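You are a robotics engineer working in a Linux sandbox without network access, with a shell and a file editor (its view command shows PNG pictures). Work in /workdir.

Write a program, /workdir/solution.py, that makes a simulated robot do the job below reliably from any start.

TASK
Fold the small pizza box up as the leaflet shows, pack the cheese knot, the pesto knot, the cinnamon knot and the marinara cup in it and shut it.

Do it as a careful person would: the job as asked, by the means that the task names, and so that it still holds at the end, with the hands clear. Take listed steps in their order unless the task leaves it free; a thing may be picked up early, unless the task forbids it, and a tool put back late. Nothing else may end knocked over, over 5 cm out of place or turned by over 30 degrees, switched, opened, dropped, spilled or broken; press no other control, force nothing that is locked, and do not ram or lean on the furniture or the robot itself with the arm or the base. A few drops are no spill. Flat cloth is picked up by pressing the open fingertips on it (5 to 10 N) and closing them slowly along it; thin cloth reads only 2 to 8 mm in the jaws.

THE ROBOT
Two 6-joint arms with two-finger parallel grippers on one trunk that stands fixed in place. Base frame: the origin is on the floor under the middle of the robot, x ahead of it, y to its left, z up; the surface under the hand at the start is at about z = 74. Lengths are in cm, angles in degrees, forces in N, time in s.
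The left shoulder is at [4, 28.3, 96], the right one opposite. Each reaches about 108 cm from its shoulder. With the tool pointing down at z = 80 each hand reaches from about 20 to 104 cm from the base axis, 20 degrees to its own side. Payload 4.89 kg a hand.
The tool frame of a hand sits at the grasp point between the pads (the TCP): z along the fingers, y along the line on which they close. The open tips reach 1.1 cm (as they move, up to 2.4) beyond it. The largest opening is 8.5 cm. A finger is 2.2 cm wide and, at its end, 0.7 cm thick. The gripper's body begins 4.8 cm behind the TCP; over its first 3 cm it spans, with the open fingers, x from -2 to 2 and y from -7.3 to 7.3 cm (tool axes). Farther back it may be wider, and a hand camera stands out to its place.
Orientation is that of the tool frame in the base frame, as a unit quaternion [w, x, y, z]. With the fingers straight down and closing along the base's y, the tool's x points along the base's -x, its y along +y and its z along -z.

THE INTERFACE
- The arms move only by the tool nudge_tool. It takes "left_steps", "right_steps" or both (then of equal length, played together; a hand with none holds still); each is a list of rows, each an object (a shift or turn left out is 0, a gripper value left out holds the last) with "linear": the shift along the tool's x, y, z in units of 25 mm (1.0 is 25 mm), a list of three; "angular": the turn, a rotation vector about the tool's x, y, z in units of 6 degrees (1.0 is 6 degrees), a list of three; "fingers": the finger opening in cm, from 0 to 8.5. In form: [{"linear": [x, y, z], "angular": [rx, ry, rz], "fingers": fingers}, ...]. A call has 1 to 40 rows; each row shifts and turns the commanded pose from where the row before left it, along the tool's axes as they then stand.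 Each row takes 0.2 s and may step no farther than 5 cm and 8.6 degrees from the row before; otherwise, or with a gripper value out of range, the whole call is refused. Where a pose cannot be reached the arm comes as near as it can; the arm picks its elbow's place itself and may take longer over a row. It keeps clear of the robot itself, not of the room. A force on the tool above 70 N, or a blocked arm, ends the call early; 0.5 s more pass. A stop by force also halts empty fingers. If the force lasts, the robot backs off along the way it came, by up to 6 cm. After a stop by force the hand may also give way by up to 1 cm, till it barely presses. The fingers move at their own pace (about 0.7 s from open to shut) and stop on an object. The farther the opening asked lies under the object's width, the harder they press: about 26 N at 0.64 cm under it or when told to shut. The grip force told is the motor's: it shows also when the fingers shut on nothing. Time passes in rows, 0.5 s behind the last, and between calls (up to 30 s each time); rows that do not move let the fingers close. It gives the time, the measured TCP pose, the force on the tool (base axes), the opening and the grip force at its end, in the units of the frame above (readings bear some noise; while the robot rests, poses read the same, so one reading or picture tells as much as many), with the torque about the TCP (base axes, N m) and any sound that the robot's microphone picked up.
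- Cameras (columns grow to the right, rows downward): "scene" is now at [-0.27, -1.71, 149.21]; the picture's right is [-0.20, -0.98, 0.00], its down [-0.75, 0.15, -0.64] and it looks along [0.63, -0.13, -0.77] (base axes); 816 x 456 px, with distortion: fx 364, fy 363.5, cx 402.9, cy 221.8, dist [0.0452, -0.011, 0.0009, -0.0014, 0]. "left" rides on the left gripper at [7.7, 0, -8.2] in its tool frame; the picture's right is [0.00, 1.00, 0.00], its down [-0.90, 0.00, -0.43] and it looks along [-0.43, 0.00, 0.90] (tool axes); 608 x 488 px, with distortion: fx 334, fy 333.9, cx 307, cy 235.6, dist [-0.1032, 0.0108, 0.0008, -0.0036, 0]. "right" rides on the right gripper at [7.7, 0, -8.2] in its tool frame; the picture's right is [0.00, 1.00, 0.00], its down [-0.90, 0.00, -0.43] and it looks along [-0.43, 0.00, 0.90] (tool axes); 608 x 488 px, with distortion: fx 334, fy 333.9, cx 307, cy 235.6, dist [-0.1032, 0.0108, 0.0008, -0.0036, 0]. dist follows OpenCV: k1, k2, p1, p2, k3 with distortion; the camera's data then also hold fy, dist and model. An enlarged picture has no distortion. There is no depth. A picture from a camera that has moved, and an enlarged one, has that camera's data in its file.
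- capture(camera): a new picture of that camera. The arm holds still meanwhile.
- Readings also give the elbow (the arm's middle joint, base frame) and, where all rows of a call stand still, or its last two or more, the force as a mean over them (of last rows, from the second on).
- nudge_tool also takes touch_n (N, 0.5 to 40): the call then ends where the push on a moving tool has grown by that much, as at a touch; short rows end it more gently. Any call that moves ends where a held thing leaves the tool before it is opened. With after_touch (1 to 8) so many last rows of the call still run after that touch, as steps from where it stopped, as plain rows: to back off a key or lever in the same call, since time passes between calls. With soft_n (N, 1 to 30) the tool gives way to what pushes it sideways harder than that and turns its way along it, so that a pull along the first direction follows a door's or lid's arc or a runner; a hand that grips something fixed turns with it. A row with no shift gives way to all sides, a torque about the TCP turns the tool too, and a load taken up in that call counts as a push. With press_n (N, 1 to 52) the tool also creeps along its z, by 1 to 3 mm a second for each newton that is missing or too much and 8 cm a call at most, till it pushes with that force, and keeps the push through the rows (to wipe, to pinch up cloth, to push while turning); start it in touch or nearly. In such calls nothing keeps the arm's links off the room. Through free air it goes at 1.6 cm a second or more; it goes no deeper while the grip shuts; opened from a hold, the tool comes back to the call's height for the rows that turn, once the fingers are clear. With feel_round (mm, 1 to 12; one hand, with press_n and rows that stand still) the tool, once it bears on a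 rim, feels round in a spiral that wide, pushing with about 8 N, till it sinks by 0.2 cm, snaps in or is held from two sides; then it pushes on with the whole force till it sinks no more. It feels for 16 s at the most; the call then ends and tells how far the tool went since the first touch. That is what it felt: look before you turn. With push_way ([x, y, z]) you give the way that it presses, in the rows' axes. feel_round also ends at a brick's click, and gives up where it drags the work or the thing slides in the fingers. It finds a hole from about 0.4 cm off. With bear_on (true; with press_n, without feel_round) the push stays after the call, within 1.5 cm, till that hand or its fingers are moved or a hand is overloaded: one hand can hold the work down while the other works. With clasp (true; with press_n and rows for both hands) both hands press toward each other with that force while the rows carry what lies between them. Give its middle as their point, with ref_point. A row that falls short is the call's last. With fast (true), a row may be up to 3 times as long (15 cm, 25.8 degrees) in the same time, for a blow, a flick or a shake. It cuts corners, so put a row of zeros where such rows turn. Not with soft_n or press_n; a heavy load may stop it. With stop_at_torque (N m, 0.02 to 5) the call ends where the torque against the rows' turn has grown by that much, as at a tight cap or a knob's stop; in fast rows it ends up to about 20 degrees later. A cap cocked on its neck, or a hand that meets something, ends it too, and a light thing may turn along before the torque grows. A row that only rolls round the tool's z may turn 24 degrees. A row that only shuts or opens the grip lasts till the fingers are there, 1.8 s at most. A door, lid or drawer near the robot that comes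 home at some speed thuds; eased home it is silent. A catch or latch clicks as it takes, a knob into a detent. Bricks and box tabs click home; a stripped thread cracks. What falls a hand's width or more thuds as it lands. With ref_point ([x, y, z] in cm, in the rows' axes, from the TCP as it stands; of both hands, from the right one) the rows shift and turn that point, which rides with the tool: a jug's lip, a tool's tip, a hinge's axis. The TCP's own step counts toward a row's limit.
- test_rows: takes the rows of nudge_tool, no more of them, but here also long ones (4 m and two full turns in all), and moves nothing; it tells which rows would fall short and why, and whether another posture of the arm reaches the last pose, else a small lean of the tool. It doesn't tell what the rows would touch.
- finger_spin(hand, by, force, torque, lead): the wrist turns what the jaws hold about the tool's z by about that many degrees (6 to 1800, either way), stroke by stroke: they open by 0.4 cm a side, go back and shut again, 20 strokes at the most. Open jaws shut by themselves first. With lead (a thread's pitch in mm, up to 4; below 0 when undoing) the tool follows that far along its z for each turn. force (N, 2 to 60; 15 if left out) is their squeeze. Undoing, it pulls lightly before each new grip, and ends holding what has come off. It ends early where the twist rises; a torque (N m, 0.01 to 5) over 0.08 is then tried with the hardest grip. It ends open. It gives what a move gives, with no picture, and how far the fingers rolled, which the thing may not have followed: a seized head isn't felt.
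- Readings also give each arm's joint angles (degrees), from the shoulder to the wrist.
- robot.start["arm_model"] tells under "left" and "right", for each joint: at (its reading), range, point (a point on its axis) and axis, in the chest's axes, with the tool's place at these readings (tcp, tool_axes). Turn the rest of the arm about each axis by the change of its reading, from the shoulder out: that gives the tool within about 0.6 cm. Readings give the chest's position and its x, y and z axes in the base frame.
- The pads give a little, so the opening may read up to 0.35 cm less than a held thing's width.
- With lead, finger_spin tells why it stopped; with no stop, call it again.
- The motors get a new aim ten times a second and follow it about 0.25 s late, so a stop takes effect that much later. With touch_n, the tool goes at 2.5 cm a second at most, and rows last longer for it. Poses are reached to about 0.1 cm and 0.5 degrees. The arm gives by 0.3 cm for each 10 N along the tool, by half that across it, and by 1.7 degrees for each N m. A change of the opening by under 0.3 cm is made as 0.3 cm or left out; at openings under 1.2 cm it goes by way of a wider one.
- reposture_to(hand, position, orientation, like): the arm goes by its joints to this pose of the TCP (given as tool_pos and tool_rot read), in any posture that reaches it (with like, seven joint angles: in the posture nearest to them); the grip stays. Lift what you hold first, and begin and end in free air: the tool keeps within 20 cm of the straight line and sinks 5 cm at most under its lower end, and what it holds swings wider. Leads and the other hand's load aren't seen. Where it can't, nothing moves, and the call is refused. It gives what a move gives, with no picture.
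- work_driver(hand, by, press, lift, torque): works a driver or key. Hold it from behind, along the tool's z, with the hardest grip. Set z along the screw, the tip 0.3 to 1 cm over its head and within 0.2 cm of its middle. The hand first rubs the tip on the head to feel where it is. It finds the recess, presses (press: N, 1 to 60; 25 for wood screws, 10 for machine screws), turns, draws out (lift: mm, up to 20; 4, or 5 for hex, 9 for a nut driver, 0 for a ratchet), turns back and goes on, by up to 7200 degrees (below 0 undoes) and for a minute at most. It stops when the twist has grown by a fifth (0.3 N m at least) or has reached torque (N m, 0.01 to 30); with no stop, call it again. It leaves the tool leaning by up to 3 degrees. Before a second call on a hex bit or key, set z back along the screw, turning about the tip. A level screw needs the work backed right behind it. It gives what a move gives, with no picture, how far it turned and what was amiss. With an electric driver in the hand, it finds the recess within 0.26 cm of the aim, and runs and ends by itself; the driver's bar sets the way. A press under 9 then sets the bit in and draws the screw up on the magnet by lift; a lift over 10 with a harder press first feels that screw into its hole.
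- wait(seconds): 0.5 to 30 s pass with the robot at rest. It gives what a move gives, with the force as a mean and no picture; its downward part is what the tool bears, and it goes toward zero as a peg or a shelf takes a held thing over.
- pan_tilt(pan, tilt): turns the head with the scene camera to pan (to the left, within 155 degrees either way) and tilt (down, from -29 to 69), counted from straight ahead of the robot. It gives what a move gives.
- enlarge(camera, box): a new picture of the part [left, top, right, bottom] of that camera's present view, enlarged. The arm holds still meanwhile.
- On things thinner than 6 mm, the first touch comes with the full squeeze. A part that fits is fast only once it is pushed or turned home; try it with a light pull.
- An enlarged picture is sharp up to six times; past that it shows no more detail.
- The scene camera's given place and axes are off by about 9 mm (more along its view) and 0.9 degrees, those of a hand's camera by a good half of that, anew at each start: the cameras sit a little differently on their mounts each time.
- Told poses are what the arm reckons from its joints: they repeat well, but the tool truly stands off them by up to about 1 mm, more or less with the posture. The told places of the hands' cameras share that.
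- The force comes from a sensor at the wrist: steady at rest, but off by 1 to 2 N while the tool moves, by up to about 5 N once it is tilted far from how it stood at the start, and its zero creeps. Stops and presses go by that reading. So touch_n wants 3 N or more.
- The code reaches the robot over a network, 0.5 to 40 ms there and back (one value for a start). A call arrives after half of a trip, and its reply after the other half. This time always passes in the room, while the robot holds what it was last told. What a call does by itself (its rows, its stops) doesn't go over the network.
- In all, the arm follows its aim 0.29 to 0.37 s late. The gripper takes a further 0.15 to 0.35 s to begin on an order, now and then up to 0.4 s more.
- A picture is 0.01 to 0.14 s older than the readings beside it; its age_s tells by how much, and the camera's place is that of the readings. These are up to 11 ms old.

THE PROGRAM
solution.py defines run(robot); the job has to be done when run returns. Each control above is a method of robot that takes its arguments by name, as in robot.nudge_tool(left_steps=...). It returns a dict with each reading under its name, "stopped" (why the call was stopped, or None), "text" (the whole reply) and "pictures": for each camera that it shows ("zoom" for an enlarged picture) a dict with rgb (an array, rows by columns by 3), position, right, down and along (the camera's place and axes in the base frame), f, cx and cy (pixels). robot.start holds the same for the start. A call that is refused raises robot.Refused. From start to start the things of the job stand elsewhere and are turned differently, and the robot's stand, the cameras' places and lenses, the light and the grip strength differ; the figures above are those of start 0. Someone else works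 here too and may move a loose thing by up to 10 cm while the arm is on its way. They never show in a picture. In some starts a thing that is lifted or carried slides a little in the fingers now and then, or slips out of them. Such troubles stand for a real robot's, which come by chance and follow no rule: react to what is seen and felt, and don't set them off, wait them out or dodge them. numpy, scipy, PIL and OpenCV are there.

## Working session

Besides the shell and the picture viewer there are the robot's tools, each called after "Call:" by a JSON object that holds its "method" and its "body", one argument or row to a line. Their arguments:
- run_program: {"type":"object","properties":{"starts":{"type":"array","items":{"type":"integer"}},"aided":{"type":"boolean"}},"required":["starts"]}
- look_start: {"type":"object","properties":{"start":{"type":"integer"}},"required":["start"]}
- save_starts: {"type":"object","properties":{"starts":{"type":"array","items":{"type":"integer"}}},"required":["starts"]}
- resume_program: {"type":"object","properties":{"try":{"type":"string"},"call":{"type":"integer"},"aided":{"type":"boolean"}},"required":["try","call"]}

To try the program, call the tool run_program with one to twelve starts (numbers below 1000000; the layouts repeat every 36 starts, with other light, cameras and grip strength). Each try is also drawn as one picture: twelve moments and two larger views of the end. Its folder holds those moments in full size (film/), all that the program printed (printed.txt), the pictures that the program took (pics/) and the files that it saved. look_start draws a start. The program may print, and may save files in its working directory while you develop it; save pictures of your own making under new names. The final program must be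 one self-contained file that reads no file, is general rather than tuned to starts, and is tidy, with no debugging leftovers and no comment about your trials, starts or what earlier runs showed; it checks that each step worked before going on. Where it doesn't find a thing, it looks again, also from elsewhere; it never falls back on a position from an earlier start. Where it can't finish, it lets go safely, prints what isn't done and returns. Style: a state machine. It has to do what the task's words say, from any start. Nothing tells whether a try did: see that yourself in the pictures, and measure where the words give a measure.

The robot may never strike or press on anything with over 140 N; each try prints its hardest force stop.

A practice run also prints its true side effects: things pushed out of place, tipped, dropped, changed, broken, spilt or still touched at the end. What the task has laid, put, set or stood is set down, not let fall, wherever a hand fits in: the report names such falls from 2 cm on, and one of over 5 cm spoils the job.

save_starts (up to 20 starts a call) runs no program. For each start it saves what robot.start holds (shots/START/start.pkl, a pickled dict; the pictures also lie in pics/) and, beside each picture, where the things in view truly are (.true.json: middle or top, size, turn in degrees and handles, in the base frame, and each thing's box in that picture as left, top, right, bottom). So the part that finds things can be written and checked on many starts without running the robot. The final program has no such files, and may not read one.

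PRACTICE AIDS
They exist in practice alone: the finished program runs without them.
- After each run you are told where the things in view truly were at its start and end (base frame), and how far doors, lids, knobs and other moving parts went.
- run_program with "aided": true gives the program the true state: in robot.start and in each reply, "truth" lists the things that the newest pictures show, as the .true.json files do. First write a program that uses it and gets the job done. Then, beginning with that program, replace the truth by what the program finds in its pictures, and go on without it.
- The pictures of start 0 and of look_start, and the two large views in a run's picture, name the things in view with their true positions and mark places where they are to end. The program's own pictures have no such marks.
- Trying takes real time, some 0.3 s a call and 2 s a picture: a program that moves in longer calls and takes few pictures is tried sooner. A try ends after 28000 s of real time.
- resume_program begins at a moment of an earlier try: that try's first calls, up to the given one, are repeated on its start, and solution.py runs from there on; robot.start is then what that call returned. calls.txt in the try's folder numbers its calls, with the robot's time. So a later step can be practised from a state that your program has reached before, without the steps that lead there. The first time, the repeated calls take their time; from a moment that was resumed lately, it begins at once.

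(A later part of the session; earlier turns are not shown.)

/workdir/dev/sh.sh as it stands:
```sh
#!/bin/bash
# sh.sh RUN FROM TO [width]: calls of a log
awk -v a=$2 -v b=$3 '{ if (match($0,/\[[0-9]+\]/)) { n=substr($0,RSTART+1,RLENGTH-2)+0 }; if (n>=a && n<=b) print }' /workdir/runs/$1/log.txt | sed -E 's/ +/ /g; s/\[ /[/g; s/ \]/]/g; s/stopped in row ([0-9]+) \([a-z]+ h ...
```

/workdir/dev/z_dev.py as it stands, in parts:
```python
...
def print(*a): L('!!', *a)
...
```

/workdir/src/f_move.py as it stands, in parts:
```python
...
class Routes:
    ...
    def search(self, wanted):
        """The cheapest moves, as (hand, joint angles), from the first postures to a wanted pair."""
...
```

View /workdir/runs/050_start34/film.png

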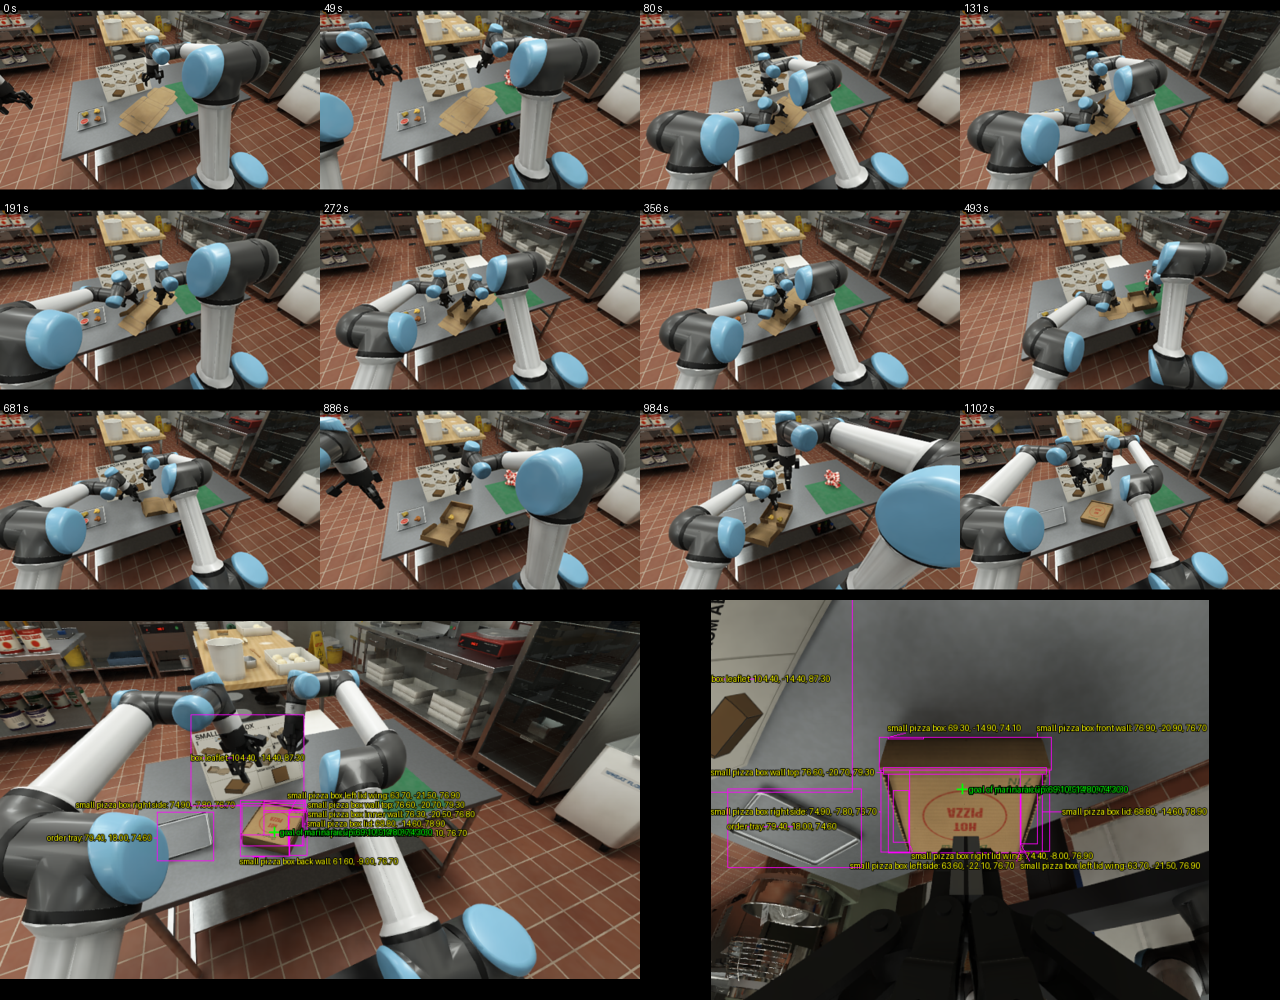

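```bash
cd /workdir; for d in runs/050_*; do echo "$d $(grep -ciE 'click' $d/log.txt) $(grep -iE 'click|thud|sound|heard' $d/log.txt | sed -E 's/^ *(\[[0-9]+\]).*gf [0-9.]+/\1/; s/\|.*//' | cut -c1-60 | tr '\n' ';' | cut -c1-220)"; done; dev/sh.sh 050_start19 193 240 190 'RS|LS|RBE|LBE|RW|LW|BW|LID|FLAP'
```

```text
runs/050_start19 1 [216] heard: click, click ;
runs/050_start20 1 [218] heard: click, click ;
runs/050_start21 1 [223] heard: click, click ;
runs/050_start22 1 [216] heard: click, click ;
runs/050_start24 1 [215] heard: click, click ;
runs/050_start26 1 [240] heard: click, click ;
runs/050_start27 1 [222] heard: click, click ;
runs/050_start28 1 [221] heard: click, click ;
runs/050_start32 1 [219] heard: click, click ;
runs/050_start33 1 [220] heard: click, click ;
runs/050_start34 1 [223] heard: click, click ;
runs/050_start35 1 [212] heard: click, click ;
 [193] r n10 tip [-3.7 9.11 25.56] F [1.0 -0.61 -0.1] op 8.51 gf 0.0 | [81.2 -35.2 21.]
 ~ [194] inspect err [0.05 -0.25 -0.28] 
== [193] roll_front inner wall box [81.33 -35.41 20.72]
 [195] r n40 tip [0.8 -18.18 13.16] F [0.1 0.78 -0.3] op 4.53 gf 0.0 | [81.2 -35.2 21.] FW=46 WT=53 IW=17 RFE=89 LFE=90
 [196] r n4 tip [0.1 -19.95 12.09] F [0.2 0.43 0.1] op 4.53 gf 0.0 | [81.2 -35.2 21.] FW=46 WT=53 IW=17 RFE=89 LFE=90
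 [197] l n5 tip [0. 16.15 12.08] F [-0.2 0.83 0.8] | [81.2 -35.2 21.] FW=46 WT=53 IW=17 RFE=89 LFE=90
 ~ [199] locate err [0.05 -0.25 -0.37] 
 [200] l n4 tip [0.01 12.08 1.86] F [-0.0 0.76 1.] | [81.2 -35.2 21.] FW=46 WT=53 IW=17
 [201] l n8 tip [0.04 12.05 0.67] F [-0.3 0.46 2.3] TOUCH7 | [81.2 -35.2 21.] FW=46 WT=53 IW=17
 [202] l n7 tip [0.04 12.06 0.64] F [-2.0 0.68 19.6] | [81.2 -35.2 21.] FW=46 WT=53 IW=17
 [203] r n4 tip [-0.01 -20.06 3.1] F [0.2 0.34 0.1] op 4.53 gf 0.1 | [81.2 -35.2 21.] FW=46 WT=53 IW=17 RFE=89 LFE=90
 [204] r n23 tip [-0.04 -7.9 4.69] F [-0.7 -0.57 0.8] op 4.53 gf 0.6 | [81.2 -35.2 21.] FW=88 WT=70 IW=20 RFE=90 LFE=90
 [205] r n7 tip [-0.01 -8.48 4.62] F [1.0 -0.83 1.2] op 5.24 gf 0.4 | [81.2 -35.2 21.] FW=81 WT=84 IW=24 RFE=90 LFE=90
 [206] r n1 tip [-0.03 -8.44 4.33] F [1.4 -0.88 2.7] op 5.24 gf 0.2 | [81.2 -35.2 21.] FW=82 WT=86 IW=25 RFE=90 LFE=90
 [207] r n3 tip [-0.04 -7.98 4.03] F [1.0 -0.83 2.9] op 4.07 gf 1.9 | [81.2 -35.2 21.] FW=84 WT=86 IW=30 RFE=90 LFE=90
 [208] r n3 tip [0. -7.93 3.22] F [1.5 -0.69 2.9] op 3.61 gf 1.3 stopped in row 3 (right hand): the held thing left the tool; the commanded pose is now the measured one | [81.2 -35.2 21.] FW
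 [209] r n1 tip [0.01 -7.99 3.12] F [-0.0 1.08 4.8] op 3.61 gf 1.1 | [81.2 -35.2 21.] FW=88 WT=92 IW=38 RFE=90 LFE=90
 [210] r n3 tip [0.02 -8.26 2.59] F [0.3 4.45 1.3] op 2.97 gf 2.2 | [81.2 -35.2 21.] FW=88 WT=97 IW=46 RFE=90 LFE=90
 [211] r n5 tip [0.03 -8.59 2.53] F [0.6 2. 4.8] op 3.29 gf 0.7 | [81.2 -35.2 21.] FW=88 WT=97 IW=50 RFE=90 LFE=90
 [212] r n5 tip [0.02 -8.78 2.29] F [0.1 1.6 4.] op 3.8 gf 1.3 | [81.2 -35.2 21.] FW=89 WT=97 IW=54 RFE=90 LFE=90
 [213] r n5 tip [-0.01 -8.9 2.03] F [1.1 1.29 2.5] op 4.32 gf 0.3 | [81.2 -35.2 21.] FW=89 WT=97 IW=58 RFE=90 LFE=90
 [214] r n4 tip [0.01 -9.04 2.06] F [1.0 1.01 1.8] op 4.65 gf 0.2 | [81.2 -35.2 21.] FW=89 WT=97 IW=60 RFE=90 LFE=90
 [215] r n5 tip [0.02 -9.41 2.08] F [-0.4 2.52 6.] op 3.56 gf 10.6 | [81.2 -35.2 21.] FW=89 WT=80 IW=87 RFE=90 LFE=90
 [216] r n5 tip [0. -9.92 1.79] F [-0.6 -1.24 2.7] op 2.71 gf 18.2 heard: click, click | [81.2 -35.2 21.] FW=90 WT=82 IW=99 RFE=90 LFE=90
 [217] r n5 tip [0.03 -9.89 1.77] F [0.1 10.22 6.3] op 2.65 gf 36.8 | [81.2 -35.3 21.] FW=90 WT=82 IW=99 RFE=90 LFE=90
 [218] r n4 tip [0.07 -9.82 1.88] F [0.9 -0.4 0.3] op 5.04 gf 0.1 right hand out of reach, approached as far as the arm can: row 1 (row 1: the arm can't take that pose from this posture; sho
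 [219] r n5 tip [-0.08 -9.63 6.13] F [0.6 -0.15 -1.1] op 5.04 gf 0.1 | [81.2 -35.2 21.] FW=90 WT=82 IW=98 RFE=90 LFE=90
 [220] r n2 tip [-0.05 -9.69 11.64] F [0.5 -0.0 0.1] op 5.04 gf 0.1 | [81.2 -35.2 21.] FW=90 WT=82 IW=98 RFE=90 LFE=90
 [221] r n4 tip [-0.11 -9.65 11.63] F [0.7 -0.6 0.] | [81.2 -35.2 21.] FW=90 WT=82 IW=98 RFE=90 LFE=90
 ~ [222] locate err [0.04 -0.32 -0.28] 
 [223] r n2 tip [-0.04 -9.67 6.14] F [0.3 -0.14 0.] | [81.2 -35.2 21.] FW=90 WT=82 IW=98 RFE=90 LFE=90
 [224] r n7 tip [0.06 -9.92 5.08] F [-2.4 -2.28 25.] | [81.2 -35.2 21.] FW=90 WT=82 IW=98 RFE=90 LFE=90
 [225] r n1 tip [-0.06 -9.83 6.11] F [2. -1.5 -0.9] | [81.2 -35.2 21.] FW=90 WT=82 IW=98 RFE=90 LFE=90
 [226] r n4 tip [-0.06 -9.83 6.18] F [-0.0 -3.07 0.1] op 3.13 gf 0.1 | [81.2 -35.2 21.] FW=90 WT=82 IW=98 RFE=90 LFE=90
 [227] r n2 tip [-0.05 -9.91 4.56] F [0.2 -1.91 1.5] op 3.15 gf 0.1 TOUCH2 | [81.2 -35.2 21.] FW=90 WT=82 IW=97 RFE=90 LFE=90
 [228] r n1 tip [0.01 -9.55 4.26] F [0.9 -0.89 2.3] op 3.24 gf 0.2 TOUCH1 | [81.2 -35.2 21.] FW=90 WT=82 IW=97 RFE=90 LFE=90
!! roll front: something is in the way of the fingers
 [229] r n4 tip [0.02 -9.58 4.14] F [0.3 -0.14 -0.2] op 5.24 gf 0.2 | [81.2 -35.2 21.] FW=90 WT=82 IW=97 RFE=90 LFE=90
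 [230] r n5 tip [-0.04 -9.54 12.19] F [0.8 0.09 -0.7] op 5.24 gf 0.0 | [81.2 -35.2 21.] FW=90 WT=82 IW=97 RFE=90 LFE=90
 [231] l n3 tip [0.07 12.27 0.79] F [-0.2 0.6 1.1] | [81.2 -35.1 21.] FW=90 WT=82 IW=97 RFE=90 LFE=90
 [232] l n6 tip [0.04 16.48 12.32] F [-0.1 0.5 0.3] | [81.2 -35.1 21.] FW=90 WT=82 IW=97 RFE=90 LFE=90
 [233] l n13 tip [-25.83 49.97 37.6] F [0. 0. 0.] | [81.2 -35.1 21.] FW=90 WT=82 IW=97 RFE=90 LFE=90
 [234] r n7 tip [-4.17 7.02 25.67] F [0.5 -0.53 -0.6] op 8.51 gf 0.0 | [81.2 -35.1 21.] FW=90 WT=82 IW=97 RFE=90 LFE=90
 ~ [235] inspect err [-0.08 -0.27 -0.45] FW 90/90 WT 90/82 IW 90/97
== [234] roll_front inner wall box [81.22 -35.39 20.55]
 [236] l n13 tip [-0.15 16.12 11.88] F [-0.4 0.9 1.1] | [81.2 -35.1 21.] WT=82
 [237] r n9 tip [-0.01 -19.93 11.96] F [0.7 0.1 -0.3] op 4.53 gf 0.0 | [81.2 -35.1 21.] FW=90 WT=82 IW=97 RFE=90 LFE=90
 ~ [239] locate err [0.03 -0.03 -0.41] 
 [240] l n4 tip [0.03 12.03 1.91] F [0.1 0.91 0.9] | [81.2 -35.1 21.] FW=90 WT=82
```

```bash
cd /workdir; dev/sh.sh 050_start34 25 45 200 'RW|LW|BW|LID|FLAP'; cat runs/050_start34/printed.txt
```

```text
 [25] l n19 tip [-28.24 -28.43 31.66] F [0.0 -0.14 -0.1] op 8.51 gf 0.1 | [70.1 -21.1 -146.] 
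 ~ [26] survey err [-0. -0.17 0.11] 
 things {'CK': array([0.04, 0.13]), 'PK': array([-0. , -0.01]), 'MC': array([0.13, 0.09])}
== [25] fold_panel left side box [70.01 -20.96 -145.89]
 [27] r n25 tip [-16.36 0.11 11.94] F [0.2 -0.17 -0.1] | [70.1 -21.1 -146.] 
 [28] l n11 tip [2.51 -9.42 12.] F [-0.5 -0.11 -1.5] | [70.1 -21.1 -146.] 
 ~ [30] locate err [-0.04 -0.15 0.04] 
 [31] l n4 tip [2.62 -3.04 2.07] F [-0.5 -0.61 -1.7] | [70.1 -21.1 -146.] 
 [32] l n8 tip [2.62 -2.99 0.84] F [-0.3 0.5 -1.2] TOUCH7 | [70.1 -21.1 -146.] 
 [33] l n7 tip [2.61 -3.02 0.83] F [3.5 4.58 43.6] | [70.1 -21.1 -146.] 
 [34] r n4 tip [-16.23 -0.01 0.66] F [0.4 -0.2 0.2] | [70.1 -21.1 -146.] 
 [35] r n3 tip [-16.23 -0.01 0.65] F [0.5 -0.25 0.2] | [70.1 -21.1 -146.] 
 [36] r n2 tip [-15.85 -0.01 0.04] F [0.1 0.03 0.2] | [70.1 -21.1 -146.] 
 [37] r n6 tip [-15.06 0.08 0.16] F [0.1 -0.19 0.2] LIMIT6left | [69.9 -21.2 -147.] 
!! fold panel: LIMIT6left 
 [38] r n6 tip [-14.74 0.12 12.22] F [0.1 -0.47 -0.6] | [69.9 -21.2 -147.] 
 [39] l n7 tip [2.63 -10.35 12.26] F [-0.3 0.0 -2.4] | [69.9 -21.2 -147.] 
 [40] r n6 tip [-4.16 6.99 25.69] F [-0.8 0.34 -0.1] op 8.51 gf 0.1 | [69.9 -21.2 -147.] 
 [41] l n3 tip [2.68 -10.32 18.24] F [-0.3 -0.28 -2.1] | [69.9 -21.2 -147.] 
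 ~ [42] inspect err [0.08 -0.09 0.17] LS 0/0
== [41] fold_panel left side box [69.78 -21.17 -146.83]
 [43] r n6 tip [-16.24 -0.03 11.98] F [0.4 0.45 -0.2] | [69.9 -21.2 -147.] 
 [44] l n3 tip [2.5 -9.45 12.05] F [-0.2 -0.2 -1.2] | [69.9 -21.2 -147.] 
```

```bash
cd /workdir; grep -E '^\s+\[218\]' runs/050_start19/log.txt | cut -c1-400; for s in 20:216:228 26:238:250 21:221:233 28:219:231; do IFS=: read a b c <<< $s; echo "# $a"; dev/sh.sh 050_start$a $b $c 170 'RS|LS|RBE|LBE|RW|LW|BW|LID|FLAP|RFE|LFE'; done
```

```text
  [218] t=532.4 r n4 tip [ 0.07 -9.82  1.88] F [ 0.9  -0.45  0.3 ] op 5.04 gf 0.1 right hand out of reach, approached as far as the arm can: row 1 (row 1: the arm can't take that pose from this posture; short by 0.0 cm and 4.0 degre | [ 81.2 -35.2  21. ] FW=90 WT=82 IW=98 RS=90 RFE=90 RBE=91 LFE=90 LBE=92
# 20
 ~ [216] locate err [0.05 -0.59 -1.02] 
 [217] l n2 tip [0.11 -9.14 6.5] F [0.1 0.04 -0.2] | [70.6 -11. -149.] FW=90 WT=79 IW=100
 [218] l n7 tip [0.09 -9.08 5.41] F [3.51 -3.52 24.8] heard: click, click | [70.6 -11. -150.] FW=90 WT=81 IW=98
 [219] l n1 tip [0.04 -9.19 6.6] F [0.0 0.22 -0.9] | [70.6 -11. -150.] FW=90 WT=81 IW=98
 [220] l n4 tip [0.09 -9.26 6.58] F [0.0 -0.05 -0.9] op 3.01 gf 0.1 | [70.6 -11. -150.] FW=90 WT=81 IW=98
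 [221] l n2 tip [0.02 -9.28 3.12] F [0.5 0.15 -0.5] op 3.01 gf 0.0 | [70.6 -11. -150.] FW=90 WT=81 IW=98
 [222] l n5 tip [0.09 -8.91 3.07] F [-0.5 12.67 -0.6] op 0.95 gf 31.1 | [70.6 -10.9 -149.] FW=90 WT=81 IW=99
 [223] l n4 tip [0.13 -8.93 3.11] F [0.3 -0.06 -0.8] op 3.04 gf 0.0 | [70.6 -10.9 -149.] FW=90 WT=81 IW=98
 [224] l n5 tip [0.1 -9.28 12.05] F [0.4 0.2 -0.9] op 3.04 gf 0.1 | [70.6 -10.9 -149.] FW=90 WT=81 IW=98
 [225] r n3 tip [-0.15 12.59 1.09] F [1.1 0.38 -0.6] | [70.6 -10.9 -149.] FW=90 WT=81 IW=98
 [226] r n6 tip [-0.23 16.54 12.15] F [1.5 0.4 -1.3] | [70.6 -10.9 -149.] FW=90 WT=81 IW=98
 [227] l n6 tip [-3.74 -2.13 25.58] F [-0.3 0.06 -1.5] op 8.51 gf 0.0 | [70.6 -10.9 -149.] WT=81
 [228] r n3 tip [-0.26 16.53 18.18] F [1.5 0.4 -1.2] | [70.6 -10.9 -149.] WT=81 IW=98
== [228] fold_panel flap box [70.49 -10.79 -149.36]
# 26
 ~ [238] locate err [0.02 -0.63 0.52] 
 [239] l n2 tip [-0.01 -9.16 6.44] F [-0.6 -0.22 0.1] | [71.9 -12. -117.] FW=90 WT=79 IW=100
 [240] l n7 tip [-0.03 -9.03 5.3] F [-2.78 -4.51 24.6] heard: click, click | [71.9 -12. -117.] FW=90 WT=81 IW=98
 [241] l n1 tip [0.02 -9.26 6.4] F [-0.6 0. -0.2] | [71.9 -12. -117.] FW=90 WT=81 IW=98
 [242] l n4 tip [-0. -9.22 6.46] F [-0.6 -0.09 -0.5] op 3.0 gf 0.1 | [71.9 -12. -117.] FW=90 WT=81 IW=98
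 [243] l n2 tip [0.04 -9.24 2.94] F [-0.5 -0.49 0.3] op 3.0 gf 0.2 | [71.9 -12. -117.] FW=90 WT=81 IW=98
 [244] l n5 tip [0.01 -8.87 2.94] F [0.7 10.33 -0.2] op 0.96 gf 29.4 | [71.8 -11.9 -117.] FW=90 WT=81 IW=99
 [245] l n4 tip [0.02 -8.91 2.98] F [-0.0 -0.13 0.] op 3.03 gf 0.1 | [71.8 -11.9 -117.] FW=90 WT=81 IW=98
 [246] l n6 tip [0.02 -9.27 12.47] F [-0.3 0.05 -0.5] op 3.03 gf 0.1 | [71.8 -11.9 -117.] FW=90 WT=81 IW=98
 [247] r n3 tip [0.13 12.71 1.33] F [1.0 -0.58 0.2] | [71.8 -11.9 -117.] FW=90 WT=81 IW=98
 [248] r n7 tip [3.29 18.2 12.3] F [0.4 -0.5 0.] | [71.8 -11.9 -117.] FW=90 WT=81 IW=98
 [249] l n11 tip [-20.32 -30.6 37.49] F [-0.0 0.18 0.2] op 3.03 gf 0.1 | [71.8 -11.9 -117.] WT=81
 [250] r n12 tip [-4.06 0.05 25.59] F [0.1 0.76 0.3] op 8.51 gf 0.1 | [71.8 -11.9 -117.] FW=90 WT=81 IW=98
== [250] slide_box box [71.85 -11.89 -116.77]
# 21
 ~ [221] locate err [0.06 -0.29 -0.45] 
 [222] l n2 tip [-0.01 -9.15 6.47] F [0.0 0.4 0.2] | [68.9 -17. -173.] FW=90 WT=79 IW=100
 [223] l n7 tip [-0.06 -9.05 5.35] F [5.89 -2.19 25.3] heard: click, click | [68.9 -17. -173.] FW=90 WT=88 IW=91
 [224] l n1 tip [-0.02 -9.22 6.39] F [0.5 0.34 -0.1] | [68.9 -17. -173.] FW=89 WT=89 IW=91
 [225] l n4 tip [-0.08 -9.21 6.47] F [0.1 -0.22 0.] op 3.01 gf 0.2 | [68.9 -17. -173.] FW=89 WT=89 IW=91
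 [226] l n2 tip [-0.05 -9.23 2.96] F [0.0 0.1 0.5] op 3.01 gf 0.1 | [68.9 -17. -173.] FW=89 WT=89 IW=91
 [227] l n5 tip [-0.09 -9.1 2.95] F [-1.9 3.6 -0.4] op 0.96 gf 34.8 | [68.9 -17. -173.] FW=90 WT=89 IW=92
 [228] l n4 tip [-0.04 -9.25 2.95] F [-0.0 0.41 0.] op 3.04 gf 0.1 | [68.9 -17. -173.] FW=89 WT=88 IW=91
 [229] l n6 tip [-0.01 -9.23 12.42] F [0.1 -0.12 -0.3] op 3.04 gf 0.1 | [68.9 -17. -173.] FW=89 WT=88 IW=91
 [230] r n3 tip [-0.04 12.3 1.15] F [-0.0 0.51 -1.4] | [68.9 -17. -173.] FW=89 WT=88 IW=91
 [231] r n6 tip [1.87 15.78 12.22] F [-0.1 0.32 -0.7] | [68.9 -17. -173.] FW=89 WT=88 IW=91
 [232] l n11 tip [11.52 -38.26 37.74] F [-0.2 0.53 0.4] op 3.04 gf 0.0 | [68.9 -17. -173.] WT=88
 [233] r n11 tip [-4.11 0.01 25.66] F [-1.0 1.43 -0.8] op 8.53 gf 0.0 | [68.9 -17. -173.] FW=89 WT=88 IW=91
== [233] fold_panel flap box [68.98 -16.88 -173.31]
# 28
 ~ [219] locate err [0.02 -0.34 -0.07] 
 [220] l n2 tip [0.08 -9.09 6.48] F [-0.3 1.48 -0.1] | [68.5 -18.8 -163.] FW=90 WT=78 IW=101
 [221] l n7 tip [0.08 -8.95 5.53] F [5.62 -4.22 29.] heard: click, click | [68.5 -18.8 -163.] FW=90 WT=90 IW=89
 [222] l n1 tip [0.03 -9.22 6.43] F [-0.5 0.7 -0.1] | [68.5 -18.8 -163.] FW=89 WT=90 IW=89
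 [223] l n4 tip [-0.02 -9.17 6.49] F [-0.2 0.69 0.4] op 2.99 gf 0.0 | [68.5 -18.8 -163.] FW=89 WT=90 IW=89
 [224] l n2 tip [0.05 -9.19 2.98] F [-0.2 0.5 0.4] op 2.99 gf 0.1 | [68.5 -18.8 -163.] FW=89 WT=90 IW=89
 [225] l n5 tip [0.1 -9.04 3.] F [0.7 4.26 0.5] op 0.95 gf 36.8 | [68.5 -18.7 -163.] FW=90 WT=90 IW=90
 [226] l n4 tip [0.1 -9.03 3.] F [-0.1 0.79 0.1] op 3.03 gf 0.1 | [68.5 -18.7 -163.] FW=90 WT=89 IW=91
 [227] l n5 tip [0.06 -9.19 11.98] F [-0.7 0.33 0.] op 3.03 gf 0.0 | [68.5 -18.7 -163.] FW=89 WT=89 IW=91
 [228] r n3 tip [-0.01 12.37 1.2] F [-0.7 0.01 0.1] | [68.5 -18.7 -163.] FW=89 WT=89 IW=91
 [229] r n6 tip [2.09 15.75 12.25] F [-2.0 0.01 0.1] | [68.5 -18.7 -163.] FW=89 WT=89 IW=91
 [230] l n11 tip [3.35 -41.27 37.7] F [0. 1.0 0.6] op 3.03 gf 0.0 | [68.5 -18.7 -163.] WT=89
 [231] r n11 tip [-4.35 0.01 25.55] F [0.2 -0.09 0.4] op 8.53 gf 0.1 | [68.5 -18.7 -163.] FW=89 WT=89 IW=91
== [231] slide_box box [68.52 -18.79 -162.94]
```

```bash
cd /workdir; cat > dev/roll.py <<'E'
import sys,glob,re
for d in sorted(sum([glob.glob('/workdir/runs/'+a+'*') for a in sys.argv[1:]],[])):
    on=False; out=[]
    for l in open(d+'/log.txt'):
        if l.startswith('=='): on='roll_front' in l; 
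        if not on: continue
        m=re.search(r'locate err \[(.*?)\]',l)
        if m: out.append('loc '+' '.join(m[1].split()))
        if 'click' in l: out.append('CLICK')
        m=re.search(r'tip \[(.*?)\] F \[(.*?)\] op (\S+) gf (\S+).*WT=(\d+)',l)
        if m:
            t=list(map(float,m[1].split())); F=list(map(float,m[2].split()))
            if t[1]<-5 and F[2]>15 and float(m[3])<0.2: out.append(f'press y{t[1]:.2f} z{t[2]:.2f} F{F[2]:.0f} WT{m[5]}')
            if t[1]<-5 and 0.5<float(m[3])<1.5: out.append(f'pinch y{t[1]:.2f} Fy{F[1]:.0f} op{m[3]} WT{m[5]}')
    print(d[-11:],' | '.join(out))
E
python3 dev/roll.py 046 050
```

```text
/046_start1 loc 0.26 -0.05 -0.16 | loc 0.11 -0.34 -0.01 | loc 0.26 -0.44 0.27 | CLICK | press y-8.98 z5.37 F27 WT88 | pinch y-8.97 Fy6 op0.97 WT89
046_start10 loc -0.01 0.04 -0.25 | loc -0.01 -0.02 -0.37 | loc -0.01 -0.13 -0.48 | CLICK | press y-9.04 z5.37 F25 WT89 | pinch y-9.19 Fy2 op0.97 WT89
046_start11 loc 0.14 0.17 -0.01 | loc 0.09 -0.04 0.14 | loc 0.09 -0.44 -0.22 | CLICK | press y-8.98 z5.36 F24 WT86 | pinch y-8.95 Fy6 op0.96 WT86
046_start14 loc -0.07 -0.1 0.22 | loc -0.15 -0.3 0.37 | loc -0.09 -0.33 0.28 | CLICK | press y-9.02 z5.39 F27 WT87 | pinch y-8.99 Fy8 op0.95 WT88
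046_start15 loc -0.05 -0.33 -0.31 | loc -0.11 -0.25 -0.05 | CLICK | loc -0.06 -0.32 -0.27 | press y-9.09 z5.34 F27 WT89 | pinch y-9.05 Fy3 op0.96 WT89
046_start16 loc -0.02 -0.1 0.7 | loc -0.04 -0.23 0.87 | loc 0.2 -0.48 0.83 | CLICK | press y-8.96 z5.33 F25 WT86 | pinch y-8.94 Fy7 op0.96 WT86
046_start17 
046_start18 loc 0.12 -0.03 0.34 | loc 0.13 -0.11 0.36 | loc 0.16 -0.4 0.15 | CLICK | press y-9.00 z5.43 F27 WT86 | pinch y-8.96 Fy8 op0.95 WT86
/046_start5 loc -0.1 -0.06 -0.16 | loc -0.01 -0.01 -0.2 | loc -0.08 -0.25 0.18 | CLICK | press y-8.99 z5.38 F26 WT90 | pinch y-9.13 Fy4 op0.97 WT90
/046_start6 loc -0.07 0.08 0.42 | loc -0.08 -0.17 0.43 | loc -0.13 -0.32 0.01 | CLICK | press y-9.06 z5.41 F26 WT85 | pinch y-9.00 Fy7 op0.96 WT85
/046_start8 
/046_start9 loc 0.06 -0.07 0.16 | loc 0.15 -0.44 0.04 | loc 0.39 -0.23 0.19 | CLICK | press y-9.16 z5.38 F31 WT88 | pinch y-9.08 Fy3 op0.96 WT89
050_start19 loc 0.05 -0.25 -0.37 | CLICK | loc 0.04 -0.32 -0.28 | press y-9.92 z5.08 F25 WT82 | loc 0.03 -0.03 -0.41 | loc 0.03 -0.26 -0.54 | press y-9.16 z5.41 F23 WT86 | pinch y-9.03 Fy4 op0.97 WT87
050_start20 loc -0.02 -0.21 -0.46 | loc 0.05 -0.59 -1.02 | CLICK | press y-9.08 z5.41 F25 WT81 | pinch y-8.91 Fy13 op0.95 WT81
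050_start21 loc -0.01 -0.08 -0.17 | loc 0.06 -0.29 -0.45 | CLICK | press y-9.05 z5.35 F25 WT88 | pinch y-9.10 Fy4 op0.96 WT89
050_start22 loc 0.02 -0.11 -0.03 | loc -0.11 -0.3 0.26 | CLICK | press y-9.06 z5.34 F27 WT88 | pinch y-9.13 Fy1 op0.96 WT88
050_start24 loc -0.02 -0.21 0.85 | loc 0.12 -0.33 0.51 | CLICK | press y-9.08 z5.43 F30 WT84 | pinch y-9.00 Fy6 op0.97 WT85
050_start26 loc 0.01 0.16 0.44 | loc 0.02 -0.63 0.52 | CLICK | press y-9.03 z5.30 F25 WT81 | pinch y-8.87 Fy10 op0.96 WT81
050_start27 loc 0.21 -0.24 0.46 | loc 0.26 -0.31 0.28 | CLICK | press y-9.10 z5.36 F24 WT86 | pinch y-9.01 Fy3 op0.96 WT86
050_start28 loc 0.01 0.03 0.02 | loc 0.02 -0.34 -0.07 | CLICK | press y-8.95 z5.53 F29 WT90 | pinch y-9.04 Fy4 op0.95 WT90
050_start32 loc 0.07 -0.23 0.06 | loc 0.09 -0.27 0.13 | CLICK | press y-9.06 z5.43 F26 WT88 | pinch y-9.14 Fy1 op0.96 WT89
050_start33 loc 0.07 -0.03 0.36 | loc 0.42 -0.39 0.04 | CLICK | press y-9.06 z5.37 F28 WT86 | pinch y-9.05 Fy6 op0.95 WT87
050_start34 loc 0.04 -0.06 -0.1 | loc -0.2 -0.25 0.14 | CLICK | press y-9.15 z5.38 F26 WT89 | pinch y-9.15 Fy4 op0.96 WT90
050_start35 loc -0.06 0.14 0.01 | loc 0.1 -0.38 -0.19 | CLICK | press y-9.05 z5.41 F26 WT85 | pinch y-9.06 Fy6 op0.96 WT86
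```

```bash
cd /workdir; cat src/c_see.py
```

```text
# ------------------------------------------------------------------------------------ seeing

GRID_LOW, GRID_SIZE, CELL = A([0.0, -140.0]), (290, 460), 0.5
GRID = GRID_LOW + CELL * np.moveaxis(np.indices(GRID_SIZE), 0, -1)


class Camera:
    """What is known of one hand camera: how it sits off its told place, and its colours."""

    def __init__(self):
        self.offset = np.zeros(6)
        self.card = A([0.18, -0.34])
        self.table = A([0.0, -0.02])


class View:
    """One picture of a hand camera; colours are kept as log(R/G), log(B/G) and log brightness."""

    def __init__(self, picture, camera, obstructions=()):
        self.camera = camera
        self.told = A(picture['position'], float)
        self.told_axes = A([picture[k] for k in ('right', 'down', 'along')], float).T
        self.focal = A([picture['f'], picture.get('fy', picture['f'])])
        self.middle = A([picture['cx'], picture['cy']])
        self.dist = picture.get('dist', np.zeros(5))
        rgb = np.log(cv2.GaussianBlur(picture['rgb'].astype(np.float32), (0, 0), 0.9) + 3)
        self.colour = np.dstack([rgb[..., 0] - rgb[..., 1], rgb[..., 2] - rgb[..., 1], rgb.mean(2)])
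        top = rgb.max(2)
        dark = (top < np.percentile(top, 80) - 0.85) & (norm(self.colour[..., :2] - camera.table) < 0.42)
        parts, _ = ndimage.label(cv2.morphologyEx(dark.astype(np.uint8), cv2.MORPH_OPEN, np.ones((7, 7))))
        hidden = ((parts > 0) & (np.bincount(parts.ravel())[parts] > 2500)).astype(np.uint8)
        for centre, radius in obstructions:
            depth = (centre - self.told) @ self.told_axes[:, 2]
            if depth > max(radius, 0.6 * norm(centre - self.told)):
                size = radius * self.focal[0] * norm(centre - self.told) / depth ** 2
                cv2.circle(hidden, [int(k) for k in self.project(centre)], int(size), 1, -1)
        self.seen = 1 - cv2.dilate(hidden, np.ones((7, 7))).astype(np.float32)

    @property
    def eye(self):
        return self.told + self.told_axes @ self.camera.offset[:3]

    def project(self, points, offset=None):
        offset = self.camera.offset if offset is None else offset
        p = (points - self.told) @ self.told_axes - offset[:3]
        p = p - np.cross(np.radians(offset[3:]), p)
        depth = np.maximum(p[..., 2], 1e-3)
        x, y = p[..., 0] / depth, p[..., 1] / depth
        r2 = np.minimum(x * x + y * y, 2.2)
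        k1, k2, p1, p2, k3 = self.dist
        gain = 1 + r2 * (k1 + r2 * (k2 + r2 * k3))
        xy = np.stack([x * gain + (2 * p1 * x * y + p2 * (r2 + 2 * x * x)) * (r2 < 2.2),
                       y * gain + (2 * p2 * x * y + p1 * (r2 + 2 * y * y)) * (r2 < 2.2)], -1)
        return self.middle + self.focal * np.clip(xy, -9, 9)

    @staticmethod
    def read(image, pixels):
        flat = pixels.astype(np.float32).reshape(-1, pixels.shape[-2], 2)
        return cv2.remap(image, flat, None, cv2.INTER_LINEAR).reshape(pixels.shape[:-1] + image.shape[2:])

    def from_above(self, image, height=0.0):
        """An image of this view laid on the map's grid, at a height over the table."""
        return self.read(image, self.project(np.dstack([GRID, np.full(GRID_SIZE, TABLE + height)])))

    def card(self):
        """How much each pixel looks like card, from 0 to 1."""
        off = (self.colour[..., :2] - self.camera.card) / (0.17, 0.2)
        card = np.exp(-dot(off, off) ** 1.5 * 0.7).astype(np.float32)
        return cv2.morphologyEx(card, cv2.MORPH_CLOSE, np.ones((5, 5)))

    def contrast(self):
        """How sharply the brightness changes round each pixel."""
        change = cv2.morphologyEx(self.colour[..., 2], cv2.MORPH_GRADIENT, np.ones((3, 3)))
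        return cv2.GaussianBlur(np.minimum(change, 0.5), (0, 0), 1.2)


def edge_samples(spacing=0.6):
    """Points along the outline of every flat panel: panel number, point, way along the edge."""
    rows = []
    for number, panel in enumerate(BLANK.values()):
        for a, b in zip(panel.outline, np.roll(panel.outline, -1, 0)):
            count = int(norm(b - a) / spacing)
            rows += [[number, *(a + (b - a) * (k + 0.5) / count), *unit(b - a)] for k in range(count)]
    rows = A(rows)
    return rows[:, 0].astype(int), rows[:, 1:4], rows[:, 4:]


EDGE_PANEL, EDGE_POINT, EDGE_WAY = edge_samples()


def placed(box, panels, points):
    """Where points of the flat blank are, each on its panel of the folded box."""
    R, t = (A(each)[panels] for each in zip(*box.frames.values()))
    return np.einsum('nij,nj->ni', R, points) + t


class Edges:
    """The edges of the box as one view should show them."""

    def __init__(self, box, view):
        R = A([frame[0] for frame in box.frames.values()])[EDGE_PANEL]
        self.panel, self.flat = EDGE_PANEL, EDGE_POINT
        points, way = self.points(box), np.einsum('nij,nj->ni', R, EDGE_WAY)
        outward = unit(np.cross(way, points - view.eye))
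        outward *= np.sign(dot(outward, np.cross(way, R[..., 2])))[:, None]
        self.flat = EDGE_POINT + np.outer(np.sign(dot(outward, R[..., 2])), UP * CARD / 2)
        points = self.points(box)
        pixels = view.project(points)
        own = np.arange(len(BLANK))[:, None] == EDGE_PANEL
        front = np.where(own, np.inf, box.pierced(view.eye, points - 0.1 * outward)).min(0)
        keep = (front > 1 - 0.5 / norm(points - view.eye)) & (view.read(view.seen, pixels) > 0.99)
        tangent = unit(view.project(points + 0.2 * way) - pixels)
        normal = tangent[:, ::-1] * (1, -1)
        normal *= np.sign(dot(normal, view.project(points + 0.2 * outward) - pixels))[:, None]
        behind = np.minimum(box.pierced(view.eye, points + 0.25 * outward).min(0),
                            box.pierced(view.eye, points + 0.7 * outward).min(0))
        self.rim = np.isinf(behind)[keep]
        self.panel, self.flat, self.pixels, self.normal = (
            each[keep] for each in (self.panel, self.flat, pixels, normal))

    def points(self, box):
        return placed(box, self.panel, self.flat)

    def match(self, view, card, reach):
        """How far out along its normal each rim sample finds the card's rim, and how plainly."""
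        steps = np.arange(-reach - 3, reach + 3.1, 0.5)
        line = self.pixels[:, None] + steps[:, None] * self.normal[:, None]
        cardness, seen = view.read(card, line), view.read(view.seen, line) > 0.99
        fall = (cardness[:, :-12] - cardness[:, 12:]) * seen[:, :-12] * seen[:, 12:]
        colour = view.read(view.colour, line)[..., :2]
        slope = norm(colour[:, 8:-4] - colour[:, 4:-8]) * (fall > 0.35)
        weight = slope * np.exp(-0.5 * (steps[6:-6] / reach) ** 2)
        near = abs(np.arange(slope.shape[1]) - weight.argmax(1)[:, None]) <= 4
        peak = np.maximum(slope - 0.6 * (slope * near).max(1, keepdims=True), 0) * near
        found = self.rim & (peak.sum(1) > 0)
        return peak @ steps[6:-6] / (peak.sum(1) + 1e-9), found


def fit_box(views, box, loose=None, slide=(1.0, 3.0), calibrate=False, reaches=(12, 8, 5, 3, 3)):
    """Fit the box's pose, the `loose` folds and, if asked, the cameras to the rims in the views.

    `loose` and `slide` tell how far off the folds and the pose may be. Gives the box, the share
    of the rim that was found in place, and the uncertainty that is left in each figure.
    """
    loose = loose or {}
    cameras = list({id(view.camera): view.camera for view in views}.values()) * calibrate
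    first = np.concatenate([box.pose, [box.folds[name] for name in loose]] + [np.zeros(6)] * len(cameras))
    spread = np.r_[slide[0], slide[0], slide[1], list(loose.values()), [0.5] * 6 * len(cameras)]
    size = 3 + len(loose)
    state = np.concatenate([first[:size]] + [camera.offset for camera in cameras])
    cards = [view.card() for view in views]

    def build(values):
        return Box(values[:3], {**box.folds, **dict(zip(loose, values[3:size]))})

    for reach in reaches:
        now = build(state)
        nudged = [build(state + 0.01 * step) for step in np.eye(len(state))[:size]]
        slopes, misses, expected = [], [], 0
        for view, card in zip(views, cards):
            edges = Edges(now, view)
            if not edges.rim.any():
                continue
            miss, found = edges.match(view, card, reach)
            moved = [view.project(edges.points(each)) for each in nudged]
            for camera in cameras:
                moved += [view.project(edges.points(now), camera.offset + 0.01 * step)
                          if camera is view.camera else edges.pixels for step in np.eye(6)]
            slopes.append((dot(A(moved) - edges.pixels, edges.normal).T / 0.01)[found])
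            misses.append(miss[found])
            expected += edges.rim.sum()
        if not expected:
            return box, 0.0, spread[:size]
        J, miss, change = np.concatenate(slopes), np.concatenate(misses), np.zeros(len(state))
        for scale in (reach, reach / 2, reach / 3, reach / 3):
            weight = 0.1 / (1 + ((miss - J @ change) / scale) ** 2) ** 2
            normal = J.T @ (J * weight[:, None]) + np.diag(spread ** -2.0)
            change = np.linalg.solve(normal, J.T @ (weight * miss) + (first - state) / spread ** 2)
        state = state + change
        for k, camera in enumerate(cameras):
            camera.offset = state[size + 6 * k:size + 6 * k + 6]
    share = (abs(miss - J @ change) < 2).sum() / max(expected, 25)
    return build(state), share, np.sqrt(np.diag(np.linalg.inv(normal)))[:size]


def search_box(views, box, turn=180, shift=np.inf):
    """Slide and turn the box's silhouette over the views; gives the best pose and its score."""
    seen = sum(view.from_above(view.seen) for view in views)
    card = sum(view.from_above((2 * view.card() - 1) * view.seen) for view in views)
    card = (card / np.maximum(seen, 1)).astype(np.float32)[::2, ::2]
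    eye, cells = views[0].eye, GRID[::2, ::2]
    best = (-np.inf, box)
    for yaw in box.pose[2] + np.arange(-turn, turn, 3.0):
        turned, shape = box.at([*box.pose[:2], yaw]), np.zeros((101, 101), np.uint8)
        for name in BLANK:
            ray = turned.corners(name) - eye
            shadow = (eye + ray * (TABLE - eye[2]) / np.minimum(ray[:, 2:], -5) - turned.origin)[:, 1::-1]
            cv2.fillConvexPoly(shape, np.round((shadow + 50) * 16).astype(np.int32), 1, shift=4)
        kernel = (2.0 * shape - cv2.dilate(shape, np.ones((7, 7)))) / shape.sum()
        score = cv2.filter2D(card, -1, kernel.astype(np.float32), borderType=cv2.BORDER_CONSTANT)
        score[norm(cells - box.pose[:2]) > shift] = -np.inf
        where = np.unravel_index(score.argmax(), score.shape)
        if score[where] > best[0]:
            best = (score[where], turned.at([*cells[where], wrap(yaw)]))
    return best[1], best[0]


def fold_range(name):
    """Between which folds a panel may rest as long as nothing locks it."""
    tops = {'front wall': 54, 'wall top': 60, 'inner wall': 54, 'back wall': 88}
    return (-40, 104) if 'ear' in name else (0, tops.get(name, 100))


def measure_box(views, box, names, loose):
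    """The box as the views show it, where it may have moved and the named folds may be anything."""
    cards = [((2 * view.card() - 1) * view.seen)[::2, ::2] for view in views]
    contrasts = [(view.contrast() - 0.12) * view.seen for view in views]

    def likeness(guess):
        """Card fills the box's silhouette, its raised edges stand out, its folds are as expected."""
        total = -sum(3 * min(abs(guess.folds[name] - box.folds[name]), 35) for name in names)
        edges = placed(guess, EDGE_PANEL, EDGE_POINT)
        edges = edges[edges[:, 2] > TABLE + 2.5]
        for view, card, contrast in zip(views, cards, contrasts):
            shape = np.zeros(card.shape, np.uint8)
            for name in BLANK:
                cv2.fillConvexPoly(shape, np.round(view.project(guess.corners(name)) * 8).astype(np.int32), 1, shift=4)
            total += card[shape > 0].sum()
            if len(edges):
                shown = guess.pierced(view.eye, edges).min(0) > 0.98
                total += 30 * view.read(contrast, view.project(edges)) @ shown
        return total

    for lost in (False, True):
        guess = search_box(views, box, turn=45, shift=20)[0] if lost else box
        guess = guess.at(fit_box(views, guess, {**loose, **dict.fromkeys(names, 10)}, slide=(2, 5))[0].pose)
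        if names:
            step = (4, 8, 12)[len(names) - 1]
            low, high = A([fold_range(name) for name in names]).T
            trials = product(*(np.arange(a, b + 1, step) for a, b in zip(low, high)))
            trials, best = [[box.folds[name] for name in names], [90] * len(names), *trials], None
            for step in (8, 8, 4, 4, 2, 1, 1):
                best = max(trials, key=lambda folds: likeness(guess.folded(dict(zip(names, folds)))))
                trials = [best, *np.clip(best + step * A(list(product((0, -1, 1), repeat=len(names)))), low, high)]
            guess = guess.folded(dict(zip(names, best)))
        fitted, share, _ = fit_box(views, guess, {**loose, **dict.fromkeys(names, 3)}, reaches=(8, 5, 3, 3))
        if share > 0.6:
            return guess.at(fitted.pose)
    return None
```

```bash
cd /workdir; ls runs/050_start19 | grep -v state; sed -n 215,220p runs/050_start19/calls.txt | cut -c1-500; grep -rh 'out of reach' runs/0[0-4]*/printed.txt runs/*/log.txt 2>/dev/null | sed -E 's/.*(left|right) hand out of reach/OOR/' | cut -c1-330 | awk '{print length($0), $0}' | sort -rn | head -8; echo; grep -c 'out of reach' runs/046*/log.txt runs/050*/log.txt
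```

```text
calls.txt
film
film.png
log.txt
looks.pkl
pics
printed.txt
solution.py
215 525.6 s nudge_tool
216 528.2 s nudge_tool
217 529.9 s nudge_tool
218 532.4 s nudge_tool
219 534.1 s nudge_tool
220 535.2 s nudge_tool
210 OOR, approached as far as the arm can: row 11 (row 11: joint 3 at its end (1 is at the shoulder); short by 0.7 cm and 0.0 degrees) | [ 67.4 -10.1  97. ] FW=48 WT=54 IW=22 RS=88 RFE=89 RBE=92 LS=90 LFE=90 LBE=92
205 OOR, approached as far as the arm can: row 1 (row 1: the arm can't take that pose from this posture; short by 0.0 cm and 3.0 degre | [ 79.3 -31.2  22. ] FW=90 WT=76 IW=103 RS=90 RFE=90 RBE=91 LFE=90 LBE=95
204 OOR, approached as far as the arm can: row 1 (row 1: the arm can't take that pose from this posture; short by 0.0 cm and 4.0 degre | [ 81.2 -35.2  21. ] FW=90 WT=82 IW=98 RS=90 RFE=90 RBE=91 LFE=90 LBE=92
175 OOR, approached as far as the arm can: row 6 (row 6: the arm would meet the robot's body; short by 1.3 cm and 0.0 degrees) | [  36.7  -56.5 -173. ] RS=90 RFE=-36 RBE=-36 LS=32
147 OOR, approached as far as the arm can: row 20 (row 20: the arm would meet the other arm; short by 0.4 cm and 1.0 degrees) | [  39.8  -56.8 -170. ] 
132 OOR, approached as far as the arm can: row 14 (row 14: joint 6 at its end (1 is at the shoulder); short by 0.2 cm and 6.0 degrees)']
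132 OOR, approached as far as the arm can: row 10 (row 10: joint 3 at its end (1 is at the shoulder); short by 2.7 cm and 0.0 degrees)']
132 OOR, approached as far as the arm can: row 10 (row 10: joint 3 at its end (1 is at the shoulder); short by 2.0 cm and 1.0 degrees)']

runs/046_start1/log.txt:0
runs/046_start10/log.txt:0
runs/046_start11/log.txt:0
runs/046_start14/log.txt:0
runs/046_start15/log.txt:0
runs/046_start16/log.txt:0
runs/046_start17/log.txt:0
runs/046_start18/log.txt:0
runs/046_start5/log.txt:0
runs/046_start6/log.txt:1
runs/046_start8/log.txt:0
runs/046_start9/log.txt:0
runs/050_start19/log.txt:1
runs/050_start20/log.txt:0
runs/050_start21/log.txt:0
runs/050_start22/log.txt:0
runs/050_start24/log.txt:0
runs/050_start26/log.txt:0
runs/050_start27/log.txt:0
runs/050_start28/log.txt:0
runs/050_start32/log.txt:0
runs/050_start33/log.txt:0
runs/050_start34/log.txt:0
runs/050_start35/log.txt:0
```

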